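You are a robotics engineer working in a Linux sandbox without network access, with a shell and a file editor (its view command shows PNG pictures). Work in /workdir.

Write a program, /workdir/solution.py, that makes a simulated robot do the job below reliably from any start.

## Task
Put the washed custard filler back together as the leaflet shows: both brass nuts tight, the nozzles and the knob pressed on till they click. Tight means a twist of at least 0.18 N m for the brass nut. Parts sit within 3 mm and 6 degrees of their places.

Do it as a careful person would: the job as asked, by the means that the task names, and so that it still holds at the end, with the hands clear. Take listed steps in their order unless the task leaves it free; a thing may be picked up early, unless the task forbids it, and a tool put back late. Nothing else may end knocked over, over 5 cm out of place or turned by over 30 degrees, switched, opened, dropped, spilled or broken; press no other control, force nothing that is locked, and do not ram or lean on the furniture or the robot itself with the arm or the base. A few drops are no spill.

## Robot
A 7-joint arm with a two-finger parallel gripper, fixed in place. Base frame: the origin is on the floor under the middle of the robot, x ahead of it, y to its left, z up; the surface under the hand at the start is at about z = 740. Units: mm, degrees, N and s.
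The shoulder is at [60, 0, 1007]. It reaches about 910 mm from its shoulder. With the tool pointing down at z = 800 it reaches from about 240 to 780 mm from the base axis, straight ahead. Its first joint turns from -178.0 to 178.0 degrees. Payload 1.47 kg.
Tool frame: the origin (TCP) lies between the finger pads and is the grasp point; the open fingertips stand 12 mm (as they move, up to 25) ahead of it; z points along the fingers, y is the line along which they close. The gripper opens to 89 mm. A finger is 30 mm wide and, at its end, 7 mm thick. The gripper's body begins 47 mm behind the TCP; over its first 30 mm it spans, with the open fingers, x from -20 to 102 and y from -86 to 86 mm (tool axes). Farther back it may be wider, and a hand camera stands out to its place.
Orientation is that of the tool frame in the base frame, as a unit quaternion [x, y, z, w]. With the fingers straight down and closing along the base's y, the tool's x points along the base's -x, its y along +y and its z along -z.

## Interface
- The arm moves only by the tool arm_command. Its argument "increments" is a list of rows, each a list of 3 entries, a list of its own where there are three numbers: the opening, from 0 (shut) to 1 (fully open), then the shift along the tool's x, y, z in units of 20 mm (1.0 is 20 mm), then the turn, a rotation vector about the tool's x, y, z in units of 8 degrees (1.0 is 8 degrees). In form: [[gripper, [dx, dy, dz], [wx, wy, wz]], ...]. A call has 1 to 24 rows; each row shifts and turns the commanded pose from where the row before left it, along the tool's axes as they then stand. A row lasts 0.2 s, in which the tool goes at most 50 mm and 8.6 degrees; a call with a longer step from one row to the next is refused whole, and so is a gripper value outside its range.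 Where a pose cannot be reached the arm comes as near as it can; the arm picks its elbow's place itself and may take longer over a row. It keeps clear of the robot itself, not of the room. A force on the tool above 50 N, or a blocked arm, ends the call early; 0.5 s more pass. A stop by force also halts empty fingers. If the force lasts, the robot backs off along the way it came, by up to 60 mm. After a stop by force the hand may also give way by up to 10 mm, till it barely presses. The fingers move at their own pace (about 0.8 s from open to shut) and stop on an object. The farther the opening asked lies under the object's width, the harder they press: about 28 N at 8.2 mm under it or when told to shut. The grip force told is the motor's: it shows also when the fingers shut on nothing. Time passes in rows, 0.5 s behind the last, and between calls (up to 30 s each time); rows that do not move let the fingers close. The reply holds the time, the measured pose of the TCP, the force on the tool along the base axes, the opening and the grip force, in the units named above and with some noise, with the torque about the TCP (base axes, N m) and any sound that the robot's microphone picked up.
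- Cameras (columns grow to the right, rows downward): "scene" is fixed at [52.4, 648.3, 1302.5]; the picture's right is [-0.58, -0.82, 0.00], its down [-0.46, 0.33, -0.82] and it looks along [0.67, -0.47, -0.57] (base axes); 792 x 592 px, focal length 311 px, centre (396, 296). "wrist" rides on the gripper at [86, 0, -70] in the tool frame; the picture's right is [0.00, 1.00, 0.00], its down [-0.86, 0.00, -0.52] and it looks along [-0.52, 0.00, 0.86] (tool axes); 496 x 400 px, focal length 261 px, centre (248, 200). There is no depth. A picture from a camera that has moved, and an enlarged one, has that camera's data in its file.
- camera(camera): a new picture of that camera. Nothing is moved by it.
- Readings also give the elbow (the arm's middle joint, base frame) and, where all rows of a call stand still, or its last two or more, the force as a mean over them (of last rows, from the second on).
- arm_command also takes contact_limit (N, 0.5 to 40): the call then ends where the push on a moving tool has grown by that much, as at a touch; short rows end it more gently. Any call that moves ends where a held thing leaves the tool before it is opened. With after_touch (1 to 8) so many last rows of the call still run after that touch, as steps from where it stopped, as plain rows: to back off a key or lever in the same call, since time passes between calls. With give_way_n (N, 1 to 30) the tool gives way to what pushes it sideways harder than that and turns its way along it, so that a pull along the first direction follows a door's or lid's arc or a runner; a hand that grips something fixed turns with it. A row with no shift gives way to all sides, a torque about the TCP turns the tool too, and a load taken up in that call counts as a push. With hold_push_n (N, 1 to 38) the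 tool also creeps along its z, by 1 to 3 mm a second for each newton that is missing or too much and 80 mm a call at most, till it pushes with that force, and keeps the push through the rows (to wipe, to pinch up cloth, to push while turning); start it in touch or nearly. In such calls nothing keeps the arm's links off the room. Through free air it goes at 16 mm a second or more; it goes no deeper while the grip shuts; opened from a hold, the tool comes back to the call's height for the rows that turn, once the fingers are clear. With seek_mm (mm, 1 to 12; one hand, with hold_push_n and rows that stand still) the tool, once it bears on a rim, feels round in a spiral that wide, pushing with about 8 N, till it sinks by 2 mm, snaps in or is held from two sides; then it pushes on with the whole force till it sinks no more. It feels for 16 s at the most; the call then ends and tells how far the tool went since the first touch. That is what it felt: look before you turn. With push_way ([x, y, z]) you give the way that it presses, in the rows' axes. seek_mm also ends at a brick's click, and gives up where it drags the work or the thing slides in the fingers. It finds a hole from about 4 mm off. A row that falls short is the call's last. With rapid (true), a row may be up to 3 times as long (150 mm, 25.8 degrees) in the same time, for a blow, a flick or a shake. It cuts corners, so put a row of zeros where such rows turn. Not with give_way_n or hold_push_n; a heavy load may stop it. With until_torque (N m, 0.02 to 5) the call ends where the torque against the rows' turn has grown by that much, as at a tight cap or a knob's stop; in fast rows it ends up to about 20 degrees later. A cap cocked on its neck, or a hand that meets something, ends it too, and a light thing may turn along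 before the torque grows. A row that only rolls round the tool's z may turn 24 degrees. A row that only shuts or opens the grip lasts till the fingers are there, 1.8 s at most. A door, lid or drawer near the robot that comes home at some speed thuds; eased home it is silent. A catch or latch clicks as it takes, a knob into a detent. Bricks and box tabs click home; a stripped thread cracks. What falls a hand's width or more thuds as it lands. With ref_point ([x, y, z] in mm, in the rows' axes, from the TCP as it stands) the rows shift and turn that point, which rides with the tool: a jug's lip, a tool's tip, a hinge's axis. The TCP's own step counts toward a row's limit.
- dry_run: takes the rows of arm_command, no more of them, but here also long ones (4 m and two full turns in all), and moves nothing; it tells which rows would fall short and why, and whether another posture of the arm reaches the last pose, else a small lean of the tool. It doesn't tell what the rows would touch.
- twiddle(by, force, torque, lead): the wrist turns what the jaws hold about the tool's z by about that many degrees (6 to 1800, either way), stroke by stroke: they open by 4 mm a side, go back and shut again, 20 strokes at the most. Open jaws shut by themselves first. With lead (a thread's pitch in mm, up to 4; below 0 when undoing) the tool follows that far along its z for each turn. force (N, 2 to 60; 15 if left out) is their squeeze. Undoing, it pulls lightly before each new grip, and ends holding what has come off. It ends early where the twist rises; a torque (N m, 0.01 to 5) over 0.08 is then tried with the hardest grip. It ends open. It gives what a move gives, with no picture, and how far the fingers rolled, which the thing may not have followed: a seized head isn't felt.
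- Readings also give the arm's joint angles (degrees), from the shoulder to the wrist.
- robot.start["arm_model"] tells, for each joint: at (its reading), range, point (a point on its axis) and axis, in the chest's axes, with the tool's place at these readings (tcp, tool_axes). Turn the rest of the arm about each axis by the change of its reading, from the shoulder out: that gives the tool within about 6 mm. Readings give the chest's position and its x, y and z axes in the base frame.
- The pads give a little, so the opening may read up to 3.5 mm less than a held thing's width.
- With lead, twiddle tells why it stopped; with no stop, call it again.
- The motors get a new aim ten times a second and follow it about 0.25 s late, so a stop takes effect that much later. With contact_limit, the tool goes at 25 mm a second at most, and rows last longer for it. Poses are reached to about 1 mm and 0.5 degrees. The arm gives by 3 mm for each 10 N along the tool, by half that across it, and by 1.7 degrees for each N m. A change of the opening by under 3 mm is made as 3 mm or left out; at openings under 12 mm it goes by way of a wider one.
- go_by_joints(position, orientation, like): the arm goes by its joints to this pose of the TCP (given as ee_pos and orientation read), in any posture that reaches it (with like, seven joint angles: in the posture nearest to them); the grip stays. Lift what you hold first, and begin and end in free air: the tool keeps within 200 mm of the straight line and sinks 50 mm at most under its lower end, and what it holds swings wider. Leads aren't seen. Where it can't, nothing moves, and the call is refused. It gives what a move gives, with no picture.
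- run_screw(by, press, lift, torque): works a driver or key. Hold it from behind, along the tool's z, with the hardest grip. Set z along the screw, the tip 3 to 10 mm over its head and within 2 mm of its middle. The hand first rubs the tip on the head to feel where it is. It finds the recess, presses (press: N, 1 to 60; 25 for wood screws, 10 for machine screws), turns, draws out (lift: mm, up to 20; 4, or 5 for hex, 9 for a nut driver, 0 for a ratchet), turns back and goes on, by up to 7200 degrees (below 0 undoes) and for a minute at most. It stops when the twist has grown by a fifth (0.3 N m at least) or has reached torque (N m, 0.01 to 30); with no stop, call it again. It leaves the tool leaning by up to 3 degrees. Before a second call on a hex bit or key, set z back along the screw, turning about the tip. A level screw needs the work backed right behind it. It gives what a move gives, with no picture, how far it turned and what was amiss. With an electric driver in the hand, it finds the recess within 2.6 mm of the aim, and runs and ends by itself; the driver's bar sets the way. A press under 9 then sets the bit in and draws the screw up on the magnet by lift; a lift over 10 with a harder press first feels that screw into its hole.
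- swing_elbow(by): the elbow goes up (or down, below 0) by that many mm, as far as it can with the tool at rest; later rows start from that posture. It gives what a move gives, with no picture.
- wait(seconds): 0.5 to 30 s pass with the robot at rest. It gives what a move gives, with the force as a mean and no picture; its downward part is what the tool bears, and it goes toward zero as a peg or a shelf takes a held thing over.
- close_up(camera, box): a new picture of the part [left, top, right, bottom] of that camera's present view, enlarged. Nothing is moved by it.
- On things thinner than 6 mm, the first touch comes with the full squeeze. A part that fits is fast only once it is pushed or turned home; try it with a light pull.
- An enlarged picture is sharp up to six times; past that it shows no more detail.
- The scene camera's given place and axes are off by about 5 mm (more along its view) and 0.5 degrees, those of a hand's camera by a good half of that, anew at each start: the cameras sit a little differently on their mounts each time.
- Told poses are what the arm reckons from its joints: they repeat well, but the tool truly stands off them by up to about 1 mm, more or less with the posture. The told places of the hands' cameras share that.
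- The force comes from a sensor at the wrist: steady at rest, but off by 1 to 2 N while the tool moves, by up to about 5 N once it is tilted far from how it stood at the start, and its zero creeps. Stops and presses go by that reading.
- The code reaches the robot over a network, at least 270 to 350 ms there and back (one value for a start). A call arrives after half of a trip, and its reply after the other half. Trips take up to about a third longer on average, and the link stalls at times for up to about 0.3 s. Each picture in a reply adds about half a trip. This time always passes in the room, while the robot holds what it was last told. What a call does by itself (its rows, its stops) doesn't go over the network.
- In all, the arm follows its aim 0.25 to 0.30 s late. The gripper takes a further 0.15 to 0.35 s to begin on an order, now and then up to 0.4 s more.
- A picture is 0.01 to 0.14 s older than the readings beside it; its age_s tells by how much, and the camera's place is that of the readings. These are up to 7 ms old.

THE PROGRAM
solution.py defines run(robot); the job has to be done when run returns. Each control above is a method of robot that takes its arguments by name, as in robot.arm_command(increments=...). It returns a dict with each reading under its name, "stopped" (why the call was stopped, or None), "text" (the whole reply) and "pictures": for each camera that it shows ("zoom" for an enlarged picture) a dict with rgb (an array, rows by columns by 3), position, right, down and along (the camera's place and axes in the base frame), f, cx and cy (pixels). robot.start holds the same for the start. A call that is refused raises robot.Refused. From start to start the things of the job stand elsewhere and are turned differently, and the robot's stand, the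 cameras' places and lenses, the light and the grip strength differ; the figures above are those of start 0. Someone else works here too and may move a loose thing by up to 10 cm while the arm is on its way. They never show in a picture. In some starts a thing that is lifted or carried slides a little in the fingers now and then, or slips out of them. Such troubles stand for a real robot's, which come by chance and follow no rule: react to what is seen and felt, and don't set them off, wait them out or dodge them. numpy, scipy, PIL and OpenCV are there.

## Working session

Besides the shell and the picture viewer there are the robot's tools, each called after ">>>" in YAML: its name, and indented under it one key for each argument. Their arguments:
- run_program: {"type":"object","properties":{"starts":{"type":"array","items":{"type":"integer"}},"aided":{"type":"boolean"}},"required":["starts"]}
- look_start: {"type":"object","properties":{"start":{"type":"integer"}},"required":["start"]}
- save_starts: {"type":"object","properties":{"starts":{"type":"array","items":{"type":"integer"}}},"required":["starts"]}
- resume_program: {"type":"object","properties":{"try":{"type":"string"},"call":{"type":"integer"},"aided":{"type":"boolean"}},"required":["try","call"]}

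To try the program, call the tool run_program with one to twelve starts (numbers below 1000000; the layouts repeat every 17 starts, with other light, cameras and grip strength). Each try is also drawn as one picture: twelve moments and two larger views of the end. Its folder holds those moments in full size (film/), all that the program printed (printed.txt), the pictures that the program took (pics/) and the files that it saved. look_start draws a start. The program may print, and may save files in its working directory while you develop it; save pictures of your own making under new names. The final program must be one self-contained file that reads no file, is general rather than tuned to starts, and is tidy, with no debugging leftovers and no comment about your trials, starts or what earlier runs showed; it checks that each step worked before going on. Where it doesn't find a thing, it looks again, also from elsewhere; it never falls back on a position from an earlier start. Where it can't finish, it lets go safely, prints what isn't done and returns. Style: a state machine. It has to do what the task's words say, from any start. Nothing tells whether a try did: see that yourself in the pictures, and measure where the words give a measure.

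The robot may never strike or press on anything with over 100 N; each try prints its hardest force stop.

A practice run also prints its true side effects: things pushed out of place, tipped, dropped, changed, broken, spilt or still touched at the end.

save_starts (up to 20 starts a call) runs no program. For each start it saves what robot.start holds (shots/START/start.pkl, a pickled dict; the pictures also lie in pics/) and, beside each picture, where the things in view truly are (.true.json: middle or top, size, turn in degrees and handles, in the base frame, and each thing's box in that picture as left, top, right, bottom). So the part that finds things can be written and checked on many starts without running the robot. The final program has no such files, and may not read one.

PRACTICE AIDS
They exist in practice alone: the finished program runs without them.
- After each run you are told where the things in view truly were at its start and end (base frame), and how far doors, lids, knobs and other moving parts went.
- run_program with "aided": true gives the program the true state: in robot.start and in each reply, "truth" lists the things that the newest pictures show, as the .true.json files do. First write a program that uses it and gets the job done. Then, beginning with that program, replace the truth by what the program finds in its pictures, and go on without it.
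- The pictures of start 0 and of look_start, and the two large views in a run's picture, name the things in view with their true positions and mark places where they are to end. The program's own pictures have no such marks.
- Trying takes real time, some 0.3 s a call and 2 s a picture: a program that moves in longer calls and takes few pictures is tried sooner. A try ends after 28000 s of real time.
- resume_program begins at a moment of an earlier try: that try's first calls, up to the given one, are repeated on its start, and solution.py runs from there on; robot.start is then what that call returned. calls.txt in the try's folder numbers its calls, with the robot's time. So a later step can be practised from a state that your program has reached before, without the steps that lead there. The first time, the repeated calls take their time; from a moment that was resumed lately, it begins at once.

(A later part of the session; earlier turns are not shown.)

```bash
cd /workdir && cat src/90_machine.py | head -480
```

```text
# ---------------------------------------------------------------- the state machine

MOST_SETBACKS = 10
HOME = 2.8
TIGHT = 0.3


class Setback(Exception):
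    """Something did not go as it should."""


def require(condition, trouble):
    if not condition:
        raise Setback(trouble)


class Job:
    """Each state is a method that returns the next state. A failed check leads to `recover`.

    `thing` is the part at hand, `hold` its pose in the tool's frame while it is held, `seat` its goal in the host's."""

    def __init__(self, robot):
        self.robot, self.arm = robot, Arm(robot)
        self.world, self.views = None, []
        self.steps = list(STEPS)
        self.begin_step()

    def begin_step(self):
        self.thing = self.grip = self.hold = self.seat = None
        self.setbacks = self.put_downs = self.arm.clicks = 0
        self.failed_grips, self.visited, self.felt_home = [], [], False

    def advance(self, state):
        try:
            return state()
        except (Setback, self.robot.Refused) as trouble:
            print(f"{self.step.kind.name}, {state.__name__}: {trouble}")
            self.setbacks += 1
            if self.setbacks > MOST_SETBACKS:
                return self.give_up if self.setbacks < MOST_SETBACKS + 4 else None
            return self.recover

    # ------------------------------------------------------------ what the states share

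    @property
    def step(self):
        return self.steps[0] if self.steps else STEPS[-1]

    @property
    def host(self):
        return self.world.all(self.step.host)[0]

    @property
    def seen(self):
        """The score from which a fit counts; a part that has had to be looked for may show less well."""
        return max(0.32, 0.5 - 0.06 * self.setbacks)

    def loose(self):
        return [thing for thing in self.world.all(self.step.kind) if not thing.mounted]

    def off_seat(self, pose):
        """How far a pose is out along the seat's axis, how far beside it, and by how many degrees it is turned."""
        relative, period = inverse(self.host.pose @ self.step.seat) @ pose, self.step.kind.period
        yaw = abs(wrap(heading(relative[:3, 0]), period)) if period >= 90 else 0.0
        return relative[2, 3], length(relative[:2, 3]), max(yaw, angle_between(relative[:3, 2], UP))

    def engaged(self, pose):
        out, beside, turned = self.off_seat(pose)
        return -6 < out < self.step.lead_in + 1.5 and beside < 6 and turned < 15

    def seated(self, pose):
        out, beside, turned = self.off_seat(pose)
        return abs(out) < 3.5 and beside < 3.5 and turned < 6

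    def distance_out(self):
        return self.off_seat(self.arm.pose @ self.hold)[0]

    def tool_for(self, distance):
        """The tool's pose that has the held part this far out from its seat."""
        return self.host.pose @ self.seat @ shift(z=distance) @ inverse(self.hold)

    def goals(self, thing):
        goals = [self.host.pose @ self.step.seat @ spin for spin in thing.kind.spins]
        if self.engaged(thing.pose):
            return [min(goals, key=lambda goal: length(rotvec(inverse(goal) @ thing.pose)))]
        return goals

    def holding(self):
        return self.hold is not None and self.arm.width > 0.45 * self.grip.width

    def travel(self, goal, slack=0.6):
        """Go to a pose, clear of all known things. The arm may end `slack` times 10 mm or 7 degrees short of it."""
        arm, held = self.arm, self.hold is not None
        obstacles = self.world.obstacles(*[self.thing] * held) if self.world else []
        load = (self.thing.kind.shape, self.hold) if held else None
        route = plan_route(arm, goal, obstacles, load)
        if not arm.can_follow(route + [raised(goal, -80)]):
            arm.unwind(in_the_clear(raised(arm.pose, 60), arm.width, obstacles, load))
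            route = plan_route(arm, goal, obstacles, load)
        arm.follow(route + [goal])
        require(not arm.stopped and rows_needed(arm.pose, goal, 10) < slack, arm.stopped or "the arm fell short")

    def slide_to(self, distance, limit):
        """Move the held part along the seat's axis, unless the force on it grows by the limit."""
        axis = (self.host.pose @ self.seat)[:3, 2]
        self.arm.line(shift(*axis * (distance - self.distance_out())) @ self.arm.aim, 4, contact_limit=limit)
        require(self.holding(), "it slipped out of the fingers")

    def push(self, force, rows=10, **options):
        self.arm.stand(rows, hold_push_n=force, push_way=(-self.hold[:3, 2]).tolist(), **options)
        require(self.holding(), "it slipped out of the fingers")

    def let_go(self):
        if self.hold is not None:
            self.thing.pose, self.hold = self.arm.pose @ self.hold, None
        self.arm.open(self.grip.opening)

    def withdraw(self):
        over, before, _ = way_in(self.arm.aim)
        self.arm.follow(straight(self.arm.aim, before, 13) + straight(before, over))

    def over_seat(self, height, opening):
        """An upright pose of the tool with its fingertips this high over the seat."""
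        tool = swing(self.arm.aim[:3, 2], -UP) @ self.arm.aim
        tool[:3, 3] = carry(self.host.pose @ self.seat, UP * (height + fingertip(opening)))
        return tool

    def overlook(self, place):
        """Two views from above of the surroundings of a place."""
        bearing, radius = heading(place - SHOULDER), np.clip(length((place - SHOULDER)[:2]) - 35, 280, 690)
        views = []
        for side in (-1, 1):
            aside = side * np.degrees((45 + 8 * self.setbacks) / radius)
            tool = within_reach(from_polar([bearing + aside, radius, max(TABLE + 220, place[2] + 110), 0, -26, 0]))
            self.travel(in_the_clear(tool, FULL_OPENING, self.world.obstacles()), slack=8)
            views.append(self.arm.look())
        return views

    def see_thing(self):
        """Measure where the part lies. Tells how far (mm) it is from where it was thought to be."""
        thing, shape, others = self.thing, self.thing.kind.shape, self.world.bodies(self.thing)
        before = thing.skin
        view = self.arm.look(before)
        guesses = [(self.world.settled(thing.kind, thing.pose, 3, 25), LYING, 5)] * (thing.kind not in PLATES)
        guesses += [(thing.pose, LEANING, 5), (thing.pose, LEANING, 9)]
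        fit = best_fit(*[Fit([view], shape, *guess, others) for guess in guesses])
        require(fit.score > self.seen, "it is not where it was")
        thing.pose = fit.pose
        return length(thing.skin - before).max()

    def see_hold(self):
        """Measure how the part sits in the fingers, between which it may have slid or swung."""
        thing, arm = self.thing, self.arm
        guess, shape, others = arm.pose @ self.hold, thing.kind.shape, self.world.bodies(thing)
        view = arm.look(carry(guess, shape.skin), 12)
        guess = arm.pose @ self.hold
        fit = best_fit(Fit([view], shape, guess, FIRM_HOLD, 2.5, others, arm.pose),
                       Fit([view], shape, guess, LOOSE_HOLD, 6, others, arm.pose))
        if fit.score < 0.55:
            whole = arm.look()
            swings = [about((guess @ self.grip.frame)[:3, 3], turn(*angle * arm.pose[:3, 1])) @ guess
                      for angle in np.arange(-60, 60, 200 / shape.radius)]
            hits = rummage(whole, thing.kind, swings, lattice(16, 1) @ (arm.pose @ turn(x=90))[:3, :3].T)[:3]
            fit = best_fit(fit, *[Fit([view, whole], shape, hit, LOOSE_HOLD, 4, others, arm.pose) for hit in hits])
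        require(fit.score > self.seen, "it does not sit in the fingers as it should")
        thing.pose, self.hold = fit.pose, inverse(arm.pose) @ fit.pose

    def see_host(self):
        """Measure the base and the part's host from where the hand is. False if the base is not where it was."""
        for host in dict.fromkeys((self.world.all(BASE)[0], self.host)):
            view = self.arm.look(host.skin, 8)
            fit = best_fit(*[Fit([view], host.kind.shape, host.pose, spread, reach, self.world.bodies(host))
                             for spread, reach in ((SETTLED, 3), (LYING, 9))])
            if fit.score > 0.35:
                self.world.move(host, fit.pose)
            elif fit.traces and host.kind is BASE:
                return False
        return True

    def put_down(self, goals):
        """Set the held part down, if possible so that it can go on to one of the goals. Tells whether it lies level."""
        picks = [(0, self.grip.shut(self.hold))]
        _, level, rest = plan_detour(self.world, self.thing, picks, goals)
        if not level:
            rest = plan_righting(self.world, self.thing, picks)[2]
        require(rest is not None, "there is no place to set it down")
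        tool = rest @ inverse(self.hold)
        self.travel(raised(tool, self.grip.lift))
        self.arm.line(raised(tool, -1), 4, contact_limit=6)
        self.let_go()
        self.thing.pose = rest
        self.withdraw()
        return bool(level)

    # ------------------------------------------------------------ states: getting to know the table

    def sweep(self):
        scene = View(self.robot.start["pictures"]["scene"])
        middle = heading(scene.on_level(scene.centre, TABLE)[0] - SHOULDER) - 10 + wrap(9 * self.setbacks, 40)
        self.views, self.arm.opening = [], FULL_OPENING
        for radius, height, lean, offsets in ((530, 1100, -34, range(60, -61, -20)), (370, 1070, -24, range(-45, 56, 25))):
            for offset in offsets:
                self.travel(from_polar([middle + offset, radius, height, 0, lean, 0]), slack=8)
                self.views.append(self.arm.look())
        return self.take_stock if self.world else self.calibrate

    def calibrate(self):
        rough = World(self.views)
        base = rough.spot(rough.mosaic(self.views), BASE)
        require(base, "the filler's base is not to be seen")
        bearing, radius = to_polar(shift(*base.middle) @ turn(x=180))[:2]
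        views = []
        for roll in (135, 45, -45, -135):
            self.travel(from_polar([bearing, radius, TABLE + 200, 0, 0, roll]), slack=3)
            views.append(self.arm.look(base.skin))
        correction, base.pose = calibrate(views, BASE.shape, base.pose)
        require(all(Fit([view], BASE.shape, base.pose, SETTLED, 1.5).score > 0.35 for view in views), "the base has moved")
        self.arm.correction = correction
        for view in self.views:
            view.pose = view.told @ correction
        self.world = World(self.views)
        self.world.things, self.world.floor = [base], float(base.pose[2, 3])
        return self.take_stock

    def take_stock(self):
        world = self.world
        for kinds in (PARTS[:9], (STAND, *PARTS[9:])):
            mosaic = world.mosaic(self.views)
            for kind in world.missing(kinds):
                world.add(world.spot(mosaic, kind))
        world.supports = world.supports or [(SUPPORT, t.pose) for t in world.things if t.kind in PLATES]
        require(self.setbacks or not world.missing(PARTS), "not all parts are to be seen")
        return self.choose if self.loose() else self.scour

    def scour(self):
        """The part lies level nowhere: pick out what looks most like it, to be looked at from close by."""
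        pairs = zip(self.views[self.setbacks % 2::2], self.views[self.setbacks % 2 + 1::2])
        hints = [thing for pair in pairs for thing in self.world.hunt(pair, self.step.kind)]
        for hint in hints:
            hint.score -= 0.25 * sum(length(hint.middle - place) < 60 for place in self.visited)
        self.thing = likeliest(hints, 0)
        require(self.thing, "it is not to be seen")
        self.world.add(self.thing)
        self.visited.append(self.thing.middle)
        return self.search

    # ------------------------------------------------------------ states: one step of the leaflet

    def choose(self):
        loose = [thing for thing in self.loose() if self.engaged(thing.pose)] or self.loose()
        require(loose, "it is not to be seen")
        for plans in zip(*[plan_pick(self.world, thing, self.goals(thing), self.failed_grips) for thing in loose]):
            _, grip, goal, self.thing = cheapest((*plan, thing) for plan, thing in zip(plans, loose))
            if grip:
                self.grip, self.seat = grip, inverse(self.host.pose) @ goal
                return self.approach
        self.failed_grips = []
        raise Setback("there is no way to grip it")

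    def approach(self):
        self.arm.opening = self.grip.opening
        self.travel(way_in(self.thing.pose @ self.grip.tool)[0])
        require(self.see_thing() < 25, "it is not where it was")
        over, before, tool = way_in(self.thing.pose @ self.grip.tool)
        require(clearance(tool, self.grip.opening, self.world.obstacles(self.thing)) > -1, "another thing is in the way")
        require(self.arm.follow(straight(self.arm.aim, before, 20)), "the arm was stopped")
        return self.pick

    def pick(self):
        thing, arm, grip = self.thing, self.arm, self.grip
        self.see_thing()
        _, before, tool = way_in(thing.pose @ grip.tool)
        arm.follow([before] + straight(before, tool, 5), contact_limit=5)
        require(length((arm.pose - tool)[:3, 3]) < 4, "the fingers met something")
        arm.open(0)
        require(abs(arm.width - grip.width) < 5 and arm.width > 1.4, "the fingers missed it")
        self.hold, self.felt_home = grip.hold.copy(), False
        self.hold[[0, 2], 3] -= (inverse(tool) @ arm.pose)[[0, 2], 3]
        return self.align if self.engaged(thing.pose) else self.lift

    def lift(self):
        require(self.arm.line(raised(self.arm.aim, self.grip.lift), 12) and self.holding(), "it slipped out of the fingers")
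        self.see_hold()
        return self.carry

    def carry(self):
        _, grip, goal = plan_direct(self.world, self.thing, [(0, self.grip.shut(self.hold))], self.goals(self.thing))
        if not grip:
            return self.set_down
        self.seat = inverse(self.host.pose) @ goal
        self.travel(self.tool_for(self.step.lead_in + 18))
        require(self.holding(), "it slipped out of the fingers")
        return self.align

    def set_down(self):
        level = self.put_down(self.goals(self.thing))
        self.put_downs += 1
        require(self.put_downs < 3, "it still lies badly")
        return self.choose if level else self.search

    def align(self):
        self.see_hold()
        if not self.see_host():
            return self.find_base
        distance = self.distance_out()
        if distance > self.step.lead_in + 2:
            require(rows_needed(self.arm.pose, self.tool_for(distance), 10) < 0.6, "it has shifted")
        self.arm.line(self.tool_for(np.clip(distance, 0.5, self.step.lead_in + 4)), 5, contact_limit=12)
        return self.insert

    def insert(self):
        stalls = 0
        while self.distance_out() > self.step.firm + HOME:
            before = self.distance_out()
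            self.slide_to(-1.5, 6)
            if self.distance_out() > max(before - 1, self.step.firm + HOME):
                require(stalls < 2, "it does not go onto its seat")
                stalls += 1
                self.push(9, 6, seek_mm=2 + min(self.setbacks, 3))
                require(self.distance_out() < before - 1.5, "it does not go onto its seat")
        return {KNOB: self.press_down, NOZZLE: self.press_on, NUT: self.screw}.get(self.step.kind, self.release)

    def press_down(self):
        """The knob takes more force than the grip passes on, so the shut fingertips press it."""
        arm = self.arm
        self.let_go()
        top = self.over_seat(KNOB.shape.high[2], 0)
        arm.follow(straight(arm.aim, raised(arm.aim, 25), 13) + straight(raised(arm.aim, 25), raised(top, 10)))
        arm.open(0)
        arm.line(raised(top, -3), 2.5, contact_limit=4)
        for force in (34, 38):
            if not arm.clicks:
                arm.stand(12, hold_push_n=force)
        arm.stand(6, hold_push_n=1)
        arm.line(raised(top, 10))
        require(arm.clicks, "it did not click")
        return self.release

    def press_on(self):
        for force in (12, 16, 22):
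            if not self.arm.clicks:
                self.push(force)
        self.push(1, 6)
        require(self.arm.clicks, "it did not click")
        return self.release

    def screw(self):
        arm = self.arm
        height = np.clip(self.distance_out(), 0, self.step.firm) + 3
        self.let_go()
        arm.line(self.over_seat(height, self.grip.width), 4, contact_limit=8)
        for _ in range(5):
            if not arm.read(self.robot.twiddle(by=1800, force=20, torque=TIGHT, lead=1.25)):
                break
        require("torque asked" in (arm.stopped or ""), "it did not come tight")
        return self.release

    def release(self):
        self.let_go()
        self.thing.pose, self.felt_home = self.host.pose @ self.seat, True
        self.withdraw()
        return self.verify

    def verify(self):
        thing = self.thing
        view = self.arm.look(thing.skin)
        fits = [Fit([view], thing.kind.shape, thing.pose, spread, 4, self.world.bodies(thing)) for spread in (LYING, LEANING)]
        fit = fits[fits[1].score > fits[0].score + 0.2]
        require(fit.score > 0.3 and self.seated(fit.pose), "it is not on its seat")
        return self.next_step

    def next_step(self):
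        self.thing.pose, self.thing.mounted = self.host.pose @ self.seat, True
        self.steps.pop(0)
        self.begin_step()
        return self.choose if self.steps else self.finish

    def finish(self):
        self.arm.line(raised(self.arm.aim, 40))
        print("The custard filler is assembled.")

    # ------------------------------------------------------------ states: when something went wrong

    def recover(self):
        arm = self.arm
        arm.stand(1)
        if not self.thing:
            return self.sweep
        if not self.holding():
            if self.grip:
                self.let_go()
            self.withdraw()
            self.failed_grips += [self.grip] * (self.setbacks > 1)
            return self.search
        afresh = self.setbacks % 4 == 0
        if self.engaged(arm.pose @ self.hold):
            self.slide_to(self.step.lead_in + 15 if afresh else self.distance_out() + 5, 14)
            if self.engaged(arm.pose @ self.hold) or not afresh:
                return self.align
        arm.line(raised(arm.aim, 20))
        if afresh:
            return self.set_down
        self.see_hold()
        return self.carry

    def search(self):
        """Look for the part round the place where it was last."""
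        world, lost = self.world, self.thing
        self.arm.opening = FULL_OPENING
        views = self.overlook(lost.middle)
        world.things.remove(lost)
        self.thing = (likeliest(world.hunt(views, lost.kind), max(1.25, 1.8 - 0.1 * self.setbacks))
                      or world.spot(world.mosaic(views), lost.kind))
        if self.felt_home and (not self.thing or self.seated(self.thing.pose)):
            self.thing = lost
        world.add(self.thing)
        require(self.thing, "it is not to be seen")
        return self.next_step if self.thing is lost else self.choose

    def find_base(self):
        base = self.world.all(BASE)[0]
        self.arm.line(raised(self.arm.aim, 70))
        views = self.overlook(base.middle + 130 * UP)
        found = likeliest(self.world.hunt(views, BASE), 1.2)
        if found:
            self.world.move(base, found.pose)
        raise Setback("the base has moved" if found else "the base is not to be seen")

    def give_up(self):
        if self.setbacks == MOST_SETBACKS + 1:
            print("Not done:", ", ".join(step.kind.name for step in self.steps))
        if self.holding() and not self.engaged(self.arm.pose @ self.hold):
            self.put_down([])
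        elif self.grip:
            self.let_go()
            self.withdraw()


def run(robot):
    job = Job(robot)
    state = job.sweep
    while state:
        state = job.advance(state)
```

```bash
cd /workdir && cat src/40_fit.py src/50_search.py
```

```text
# ---------------------------------------------------------------- pictures and model fitting

class View:
    """One picture with its camera pose and the things that block it, as (shape, pose) pairs."""

    def __init__(self, picture, correction=np.eye(4), screens=()):
        self.told = shift(*picture["position"])
        axes = np.column_stack([picture["right"], picture["down"], picture["along"]])
        self.told[:3, :3] = Rotation.from_matrix(axes).as_matrix()
        self.pose = self.told @ correction
        self.focal = float(picture["f"])
        self.centre = np.array([picture["cx"], picture["cy"]], float) - 0.5
        self.rgb = np.asarray(picture["rgb"], np.float32)
        self.size = np.array(self.rgb.shape[1::-1])
        self.tone = 16 * np.sqrt(cv2.GaussianBlur(self.rgb, (0, 0), 0.8) + 12)
        self.screens = list(screens)
        self.colours = {}

    @property
    def eye(self):
        return self.pose[:3, 3]

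    def depth(self, points):
        return (points - self.eye) @ self.pose[:3, 2]

    def project(self, points):
        local = carry(inverse(self.pose), points)
        return self.centre + self.focal * local[..., :2] / np.maximum(local[..., 2:], 1.0)

    def project_shifted(self, points, offsets):
        """The pixels of the points, one row for each offset."""
        local = np.float32(carry(inverse(self.pose), points)) + np.float32(offsets @ self.pose[:3, :3])[:, None]
        return np.float32(self.centre) + local[..., :2] * (self.focal / np.maximum(local[..., 2:], 1))

    def on_level(self, pixels, height):
        rays = with_z((pixels - self.centre) / self.focal, 1) @ self.pose[:3, :3].T
        return self.eye + rays * (height - self.eye[2]) / np.minimum(rays[:, 2:], -1e-3)

    def contains(self, pixels, border=3):
        return np.all((pixels > border) & (pixels < self.size - 1 - border), axis=-1)

    def sees(self, points, others=()):
        free = self.contains(self.project(points)) & (self.depth(points) > 20)
        for blockers, margin in ((self.screens, 2.0), (others, 0.6)):
            for shape, pose in blockers:
                back = inverse(pose)
                free[free] = ~shape.hides(carry(back, points[free]), carry(back, self.eye), margin)
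        return free

    def open_area(self, others=()):
        """1 where the picture is not blocked by the hand or by one of the other things, else 0."""
        area = np.ones(self.rgb.shape[:2], np.float32)
        area[int(max(0, self.centre[1] + 0.68 * self.focal)):] = 0
        for shape, pose in [*self.screens, *others]:
            for solid in shape.solids:
                points = carry(pose, solid.edges[::3, 0])
                pixels = self.project(points[self.depth(points) > 20])
                if len(pixels):
                    cv2.fillConvexPoly(area, cv2.convexHull(pixels.astype(np.int32)), 0)
        return cv2.erode(area, np.ones((5, 5)), borderValue=0)

    def colour(self, name):
        """How well each pixel shows a colour (0 to 1), judged against the wood of the table."""
        if name not in self.colours:
            red, green, blue = np.moveaxis(np.log(cv2.GaussianBlur(self.rgb, (0, 0), 0.7) + 8), 2, 0)
            tint = np.stack([green, red - green, blue - green], axis=-1)
            woody = (red - blue > 0.5) & (np.abs(red - green - 0.33) < 0.13) & (red > 4.25)
            wood = np.median(tint[woody], axis=0) if woody.mean() > 0.03 else (4.9, 0.27, -0.47)
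            light, warm, cool = np.moveaxis(tint - np.float32(wood), 2, 0)
            grey = ramp(cool - warm, 0.25, 0.45) * ramp(cool - warm, 1.2, 1.0)
            steel = np.maximum(ramp(warm, -0.04, -0.14), ramp(light, -0.5, -0.9))
            pale_brass = ramp(light, 0.1, 0.3) * ramp(warm, -0.08, -0.16) * ramp(cool, 0.35, 0.2)
            bare = np.minimum(ramp(np.hypot(1.5 * warm, cool), 0.3, 0.12), ramp(light, -0.9, -0.5))
            self.colours = {"wood": bare, "steel": steel, "grey": grey,
                            "light": grey * ramp(light, -0.25, 0.1), "dark": grey * ramp(light, -0.1, -0.35),
                            "red": ramp(warm, 0.35, 0.55) * ramp(cool, -0.25, -0.05),
                            "blue": ramp(cool - warm, 0.95, 1.2),
                            "brass": np.maximum(ramp(cool, -0.12, -0.3), pale_brass)}
        return self.colours[name]


def ramp(values, zero, one):
    return np.clip((values - zero) / (one - zero), 0, 1)


def sample(image, pixels):
    return cv2.remap(image, pixels.astype(np.float32), None, cv2.INTER_LINEAR, borderMode=cv2.BORDER_REPLICATE)


class Trace:
    """The contours of a shape in one view, and the picture's edges that lie across them."""

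    def __init__(self, view, shape, pose, others=(), whole=False):
        edges, silhouette = shape.contours(carry(inverse(pose), view.eye))
        seen = np.ones(len(edges), bool) if whole else view.sees(carry(pose, edges[:, 0]), others)
        self.view, self.edges, self.silhouette = view, edges[seen], silhouette[seen]
        self.share = seen.mean() if len(seen) else 0.0

    def place(self, pose):
        self.points = carry(pose, self.edges[:, 0])
        self.pixels = self.view.project(self.points)
        self.along = unit(self.view.project(carry(pose, self.edges[:, 0] + 0.1 * self.edges[:, 1])) - self.pixels)
        self.across = self.along[:, ::-1] * (1, -1)
        self.scale = self.view.focal / self.view.depth(self.points)

    def scan(self, pose, reach):
        """Find the edges within `reach` mm on either side of each contour point."""
        self.place(pose)
        half = int(np.clip(reach * np.median(self.scale), 3, 45)) + 2
        steps = np.arange(-half, half + 1.0)
        line = self.pixels[:, None] + steps[:, None] * self.across[:, None]
        left, middle, right = (sample(self.view.tone, line + k * self.along[:, None]) for k in (-1.5, 0, 1.5))
        mean = (left + middle + right) / 3
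        slope = length(mean[:, 2:] - mean[:, :-2]) / 2
        slant = length(right - left)[:, 2:-2] / 3
        a, b, c = slope[:, :-2], slope[:, 1:-1], slope[:, 2:]
        peak = (b >= a) & (b > c)
        self.offsets = steps[2:-2] + np.where(peak, (a - c) / np.minimum(2 * (a - 2 * b + c), -1e-6), 0)
        self.strength = peak * b ** 2 / (b ** 2 + 4.0 ** 2 + 4 * slant ** 2)
        self.merit = self.strength * (b / (b + 20))

    def match(self, pose, tolerance):
        """The offset (pixels) from each contour point to its best edge, and the weight of that match."""
        moved = np.sum((self.view.project(carry(pose, self.edges[:, 0])) - self.pixels) * self.across, axis=1)
        gaps = self.offsets - moved[:, None]
        closeness = np.exp(-0.5 * (gaps / np.maximum(tolerance * self.scale, 0.8)[:, None]) ** 2)
        best = np.arange(len(gaps)), np.argmax(self.merit * closeness, axis=1)
        return gaps[best], self.strength[best] * closeness[best]

    def jacobian(self, pivot):
        """Pixels across the contour for each mm of shift and each degree of turn about the pivot."""
        slope = np.sum(self.across * (self.pixels - self.view.centre), axis=1) / self.view.focal
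        push = with_z(self.across, -slope) @ self.view.pose[:3, :3].T * self.scale[:, None]
        return np.hstack([push, np.radians(np.cross(self.points - pivot, push))])


class Fit:
    """A shape's pose drawn onto the edges in some views.

    `spread` is how far the guess may be off: three shifts and three turns along the axes of `frame`.
    `score` is the share of the visible contours that found an edge."""

    def __init__(self, views, shape, guess, spread, reach=5.0, others=(), frame=np.eye(4)):
        self.pose, self.score, self.traces = guess, 0.0, []
        axes = np.kron(np.eye(2), frame[:3, :3])
        prior = axes @ np.diag(np.asarray(spread, float) ** -2) @ axes.T
        for tolerance in [t for t in (8, 5, 3, 2, 1.2, 0.7, 0.4, 0.25) if t <= 0.6 * reach]:
            if not self.traces or tolerance in (3, 0.7):
                traces = [Trace(view, shape, self.pose, others) for view in views]
                self.traces = [t for t in traces if len(t.edges) >= 12]
                if not self.traces:
                    return
            for trace in self.traces:
                trace.scan(self.pose, 2.5 * tolerance)
            for _ in range(5):
                self.improve(shape, guess, prior, tolerance)
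        self.score = float(np.mean(np.concatenate([t.match(self.pose, 0.4)[1] for t in self.traces])))

    def improve(self, shape, guess, prior, tolerance):
        pivot = carry(self.pose, shape.middle)
        strayed = np.append(pivot - carry(guess, shape.middle), rotvec(self.pose @ inverse(guess)))
        matrix, vector = prior.copy(), -prior @ strayed
        for trace in self.traces:
            gaps, weights = trace.match(self.pose, tolerance)
            rows = trace.jacobian(pivot)
            weights = weights / (2 * np.maximum(tolerance * trace.scale, 0.8)) ** 2
            matrix += rows.T @ (rows * weights[:, None])
            vector += rows.T @ (gaps * weights)
        step = np.linalg.solve(matrix, vector)
        self.pose = shift(*step[:3]) @ about(pivot, turn(*step[3:])) @ self.pose


def calibrate(views, shape, pose):
    """The hand camera's true place on its mount, from views of one upright thing at several rolls."""
    correction = np.eye(4)
    prior = np.diag(np.array([50, 50, 0.01, 0.01, 0.01, 20, 4, 4, 4, 0.4, 0.4, 0.4]) ** -2.0)
    matches = []
    for view in views:
        fit = Fit([view], shape, pose, (5, 5, 5, 0.5, 0.5, 3), reach=9)
        for trace in fit.traces:
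            trace.scan(fit.pose, 1.0)
            gaps, weights = trace.match(fit.pose, 0.3)
            matches.append((trace, trace.pixels + gaps[:, None] * trace.across, weights))
    for _ in range(4):
        matrix = prior.copy()
        vector = -prior @ np.concatenate([np.zeros(6), correction[:3, 3], rotvec(correction)])
        for trace, found, weights in matches:
            trace.place(pose)
            camera = -trace.jacobian(trace.view.eye) @ np.kron(np.eye(2), trace.view.pose[:3, :3])
            rows = np.hstack([trace.jacobian(pose[:3, 3]), camera])
            matrix += rows.T @ (rows * weights[:, None]) / 25
            vector += rows.T @ (np.sum((found - trace.pixels) * trace.across, axis=1) * weights) / 25
        step = np.linalg.solve(matrix, vector)
        pose = shift(*step[:3]) @ about(pose[:3, 3], turn(*step[3:6])) @ pose
        correction = correction @ shift(*step[6:9]) @ turn(*step[9:])
        for view in views:
            view.pose = view.told @ correction
    return correction, pose

# ---------------------------------------------------------------- finding things

def grain(tone, noise, blur=0.1):
    """The direction of the edges in an image as doubled angles, of length near 1 where they stand out."""
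    dx, dy = (cv2.Sobel(tone, cv2.CV_32F, *order) / 8 for order in ((1, 0), (0, 1)))
    xx, xy, yy = (cv2.GaussianBlur(np.einsum("ijk,ijk->ij", a, b), (0, 0), blur)
                  for a, b in ((dx, dx), (dx, dy), (dy, dy)))
    return np.stack([xx - yy, 2 * xy]) / (xx + yy + noise ** 2)


def peaks(scores, keep, apart):
    """The rows and the columns of the highest scores that lie so many cells apart."""
    scores, found = scores.copy(), []
    for _ in range(keep):
        row, column = np.unravel_index(scores.argmax(), scores.shape)
        scores[max(0, row - apart):row + apart, max(0, column - apart):column + apart] = -np.inf
        found.append((row, column))
    return tuple(np.transpose(found))


def lattice(reach, step):
    """Level offsets within a circle."""
    axis = np.arange(-(reach // step), reach // step + 1) * step
    offsets = np.stack(np.meshgrid(axis, axis, [0.0]), axis=-1).reshape(-1, 3)
    return offsets[length(offsets) <= reach]


def rummage(view, kind, poses, offsets):
    """Each pose at the offset where it best matches a view, with the best first."""
    field = np.dstack([*grain(view.tone, 4.0, 1.0), view.colour(kind.colour)]) * view.open_area()[..., None]
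    found = []
    for pose in poses:
        trace = Trace(view, kind.shape, pose, whole=True)
        trace.edges = spaced(trace.edges, 66)
        trace.place(pose)
        u, v = trace.across.T
        edges = sample(field, view.project_shifted(trace.points, offsets))
        inner = carry(pose, trace.edges[::3, 0] - 1.2 * (trace.edges[::3, 2] + trace.edges[::3, 3]))
        scores = np.mean(edges[..., 0] * (u * u - v * v) + edges[..., 1] * 2 * u * v, axis=1)
        scores += 0.3 * sample(field, view.project_shifted(inner, offsets))[..., 2].mean(axis=1)
        found.append((scores.max(), shift(*offsets[scores.argmax()]) @ pose))
    return [pose for _, pose in sorted(found, key=lambda hit: -hit[0])]


def spaced(rows, count):
    return rows[np.int32(fractions(count, 1) * len(rows))]


def sphere(count):
    """Directions spread evenly all round."""
    z, angle = 1 - 2 * fractions(count, 1), np.pi * (3 - np.sqrt(5)) * np.arange(count)
    return with_z(np.sqrt(1 - z * z)[:, None] * np.stack([np.cos(angle), np.sin(angle)], axis=1), z)


def jitter(turns, rotvecs):
    return Rotation.from_rotvec(rotvecs).as_matrix() @ turns


SIDES = sphere(120)


@functools.cache
def portraits(shape):
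    """What a shape shows to each of the SIDES, and how rich in edges that is.

    A portrait has 64 contour points, 64 points a step along the contour, 32 just inside and 32 just outside."""
    points, counts = [], []
    for side in SIDES:
        edges, silhouette = shape.contours(shape.middle + 350 * side)
        lines, rim = spaced(edges, 64), edges[silhouette]
        out = unit(np.cross(rim[:, 1], side))
        out *= 2.5 * np.sign(np.sum(out * (rim[:, 2] + rim[:, 3]), axis=1))[:, None]
        bare = ~shape.hides(rim[:, 0] + out - 2 * shape.radius * side, 1e4 * side)
        rim, out = spaced(rim[bare, 0], 32), spaced(out[bare], 32)
        points.append(np.vstack([lines[:, 0], lines[:, 0] + lines[:, 1], rim - out, rim + out]))
        counts.append(len(edges))
    return np.float32(points - shape.middle), np.sqrt(counts / np.mean(counts))


class Swarm:
    """Searches a few views for a thing in any pose: many random poses are rated, and the best ones climb uphill."""

    def __init__(self, views, kind, floor, others, random):
        self.views, self.kind, self.floor, self.random = views, kind, floor, random
        self.hull = kind.shape.skin[np.unique(np.argmax(SIDES @ kind.shape.skin.T, axis=1))] - kind.shape.middle
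        self.fields = []
        for view in views:
            fresh = view.open_area()
            colour = view.colour(kind.colour) * (fresh + view.open_area(others)) / 2
            for shape, pose in others:
                for pixel in view.project(carry(pose, Trace(view, shape, pose).edges[:, 0])):
                    cv2.circle(fresh, np.int32(pixel + 0.5).tolist(), 2, 0.3, -1)
            edges = grain(view.tone, 2.5, 1.0) * fresh
            self.fields.append(np.dstack([*edges, colour, colour + 2 * np.hypot(*edges) ** 2]))

    def blurred(self, blur):
        """The fields blurred by so many mm, with the edges kept about as strong."""
        gain = np.float32([max(1, blur / 2)] * 2 + [1, 1])
        return [gain * cv2.GaussianBlur(field, (0, 0), blur * view.focal / (view.eye[2] - TABLE))
                for view, field in zip(self.views, self.fields)]

    def rate(self, places, turns, fields):
        scores, (points, richness) = np.zeros(len(places)), portraits(self.kind.shape)
        for view, field in zip(self.views, fields):
            sides = np.argmax(((view.eye - places)[:, None] @ turns)[:, 0] @ SIDES.T, axis=1)
            local = points[sides] @ np.float32(turns.transpose(0, 2, 1) @ view.pose[:3, :3])
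            local += np.float32(carry(inverse(view.pose), places))[:, None]
            pixels = np.float32(view.centre) + local[..., :2] * (view.focal / np.maximum(local[..., 2:], 1))
            u, v = np.moveaxis(pixels[:, 64:128] - pixels[:, :64], 2, 0)
            edges, colours = sample(field, pixels[:, :64]), sample(field, pixels[:, 128:])[..., 2]
            normals = np.stack([v * v - u * u, -2 * u * v]) / (u * u + v * v + 1e-4)
            agreement = edges[..., 0] * normals[0] + edges[..., 1] * normals[1]
            one_way = np.hypot(*np.mean(agreement * normals, axis=2))
            scores += (agreement.mean(axis=1) - 0.7 * one_way) * richness[sides]
            scores += 0.3 * colours[:, :32].mean(axis=1) - 0.15 * colours[:, 32:].mean(axis=1)
        return scores / len(self.views) - np.maximum(self.least_heights(turns) - places[:, 2] - 2, 0) / 30

    def least_heights(self, turns):
        return self.floor - (turns[:, 2] @ self.hull.T).min(axis=1)

    def scatter(self, room, count=100000):
        """Random poses near the points of `room` that show edges or the colour; half of them lie about level."""
        random, room = self.random, room[:len(room) // 50 * 50]
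        hints = [sample(field, view.project(room).reshape(50, -1, 2))[..., 3].ravel() + 1e-3
                 for view, field in zip(self.views, self.blurred(self.kind.shape.radius / 3))]
        odds = np.prod(hints, axis=0, dtype=float) ** (3 / len(hints))
        places = random.choice(room, count, p=odds / odds.sum()) + random.normal(0, 3, (count, 3))
        turns = Rotation.from_quat(random.normal(size=(count, 4))).as_matrix()
        level = np.array([(turn(z=yaw) @ rest)[:3, :3] for rest in self.kind.rests for yaw in range(0, 360, 3)])
        turns[::2] = jitter(random.choice(level, count // 2), random.normal(0, 0.2, (count // 2, 3)))
        places[:, 2] = np.maximum(places[:, 2], self.least_heights(turns))
        return places, turns

    def search(self, room):
        """The likeliest poses with the middle near a point of `room`, as (score, pose) with the best first."""
        shape, blur = self.kind.shape, 1 + self.kind.shape.radius / 12
        (places, turns), fields = self.scatter(room), self.blurred(blur)
        scores = np.hstack([self.rate(*batch, fields) for batch in zip(np.split(places, 20), np.split(turns, 20))])
        for keep, share in ((1000, 1), (600, 0.8), (400, 0.6), (200, 0.45), (100, 0.3), (50, 0.2), (25, 0.15)):
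            order = np.argsort(-scores)
            niches = np.round(np.hstack([places / (10 + shape.radius / 3), 2 * turns[:, :, 2]]))[order]
            best = order[np.sort(np.unique(niches, axis=0, return_index=True)[1])[:keep]]
            places, turns, fields = places[best], turns[best], self.blurred(share * blur)
            strides = (share * blur + 0.3) * np.tile(np.linspace(0, 1.4, 12), len(best))[:, None]
            for _ in range(4):
                places = places.repeat(12, axis=0) + self.random.normal(0, strides * (1, 1, 1.5))
                turns = jitter(turns.repeat(12, axis=0), self.random.normal(0, strides * (2, 2, 1) / shape.radius))
                scores = self.rate(places, turns, fields)
                best = scores.reshape(-1, 12).argmax(axis=1) + 12 * np.arange(len(best))
                places, turns, scores = places[best], turns[best], scores[best]
        poses = np.tile(np.eye(4), (len(places), 1, 1))
        poses[:, :3, :3], poses[:, :3, 3] = turns, places - turns @ shape.middle
        return [(scores[i], poses[i]) for i in np.argsort(-scores)[:10]]


class Template:
    """What a resting thing shows from above at the level that has most of its outline."""

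    def __init__(self, kind, rest, cell):
        edges, _ = kind.shape.contours(carry(inverse(rest), 3000 * UP))
        points = carry(rest, edges[:, 0])
        heights = np.unique(np.round(points[:, 2]))
        crowd = [np.sum(np.abs(points[:, 2] - h) < 3) * (1 + h / 100) for h in heights]
        self.level = heights[np.argmax(crowd)]
        near = np.abs(points[:, 2] - self.level) < 8
        self.points, self.cell = points[near, :2], cell
        tangents = edges[near, 1] @ rest[:3, :3].T
        self.normals = np.arctan2(tangents[:, 1], tangents[:, 0]) + np.pi / 2
        self.half = int(length(self.points).max() / cell) + 5
        axis = np.arange(-self.half, self.half + 1) * cell
        grid = np.stack(np.meshgrid(axis, axis, self.level + np.array([-18, -4, -0.5])), axis=-1)
        inside = (kind.shape.distance(carry(inverse(rest), grid)).min(axis=2) < 0).astype(np.float32)
        around = cv2.dilate(inside, cv2.getStructuringElement(cv2.MORPH_ELLIPSE, (7, 7))) - inside
        self.area = inside / inside.sum() - around / around.sum()

    def kernels(self, yaw):
        spin = cv2.getRotationMatrix2D((self.half, self.half), -yaw, 1)
        columns, rows = np.round(self.points @ spin[:, :2].T / self.cell).astype(int).T + self.half
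        kernels = np.zeros((3, *self.area.shape), np.float32)
        for kernel, wave in zip(kernels, (np.cos, np.sin)):
            np.add.at(kernel, (rows, columns), wave(2 * (self.normals + np.radians(yaw))) / len(rows))
        kernels[2] = cv2.warpAffine(self.area, spin, self.area.shape)
        return kernels


class Mosaic:
    """Views merged into bird's-eye maps of edge direction and colour, in which outlines are searched."""

    def __init__(self, views, frame, half_sizes, cell=2.0, blockers=()):
        self.views, self.frame, self.cell, self.half_sizes = views, frame, cell, np.array(half_sizes)
        x, y = np.meshgrid(*(np.arange(-half, half + 1, cell) for half in half_sizes))
        self.grid = carry(frame, np.stack([x, y, 0 * x], axis=-1))
        self.areas = [view.open_area(blockers) for view in views]
        self.tones = [cv2.GaussianBlur(v.tone, (0, 0), 0.3 * cell * v.focal / (v.eye[2] - TABLE)) for v in views]

    def maps(self, height, colour):
        points = self.grid * (1, 1, 0) + height * UP
        total, weights = np.zeros((3, *points.shape[:2]), np.float32), 1e-6
        for view, area, tone in zip(self.views, self.areas, self.tones):
            pixels = view.project(points).astype(np.float32)
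            weight = (sample(area, pixels) > 0.99) * ((view.eye[2] - height) / length(points - view.eye)) ** 6
            total += weight * np.stack([*grain(sample(tone, pixels), 7.0), sample(view.colour(colour), pixels)])
            weights = weights + weight
        return (total / weights).astype(np.float32)

    def vacant(self, bodies):
        """1 outside the footprints of the bodies."""
        mask = np.ones(self.grid.shape[:2], np.uint8)
        for shape, pose in bodies:
            cells = (carry(inverse(self.frame) @ pose, shape.skin)[:, :2] + self.half_sizes) / self.cell
            cv2.fillConvexPoly(mask, cv2.convexHull(cells.astype(np.int32)), 0)
        return cv2.erode(mask, np.ones((5, 5)))

    def search(self, kind, floor=TABLE, taken=(), yaws=None, keep=4):
        """The likeliest poses of a kind of thing lying at a height, as (score, pose) with the best first."""
        found = []
        for rest in kind.rests:
            template = Template(kind, rest, self.cell)
            maps = self.maps(floor + template.level, kind.colour)
            best, best_yaw = np.full(maps.shape[1:], -1, np.float32), np.zeros(maps.shape[1:])
            for yaw in yaws or kind.yaws(rest, min(10, np.degrees(2.0 / template.half))):
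                score = sum(cv2.filter2D(m, -1, k, borderType=cv2.BORDER_CONSTANT)
                            for m, k in zip(maps, template.kernels(yaw))) / 2
                best_yaw[score > best] = yaw
                best = np.maximum(best, score)
            best *= self.vacant(taken)
            for row, column in zip(*peaks(best, keep, 8)):
                yaw = heading(self.frame[:3, 0]) + best_yaw[row, column]
                found.append((float(best[row, column]), shift(*self.grid[row, column, :2], floor) @ turn(z=yaw) @ rest))
        return sorted(found, key=lambda hit: -hit[0])
```

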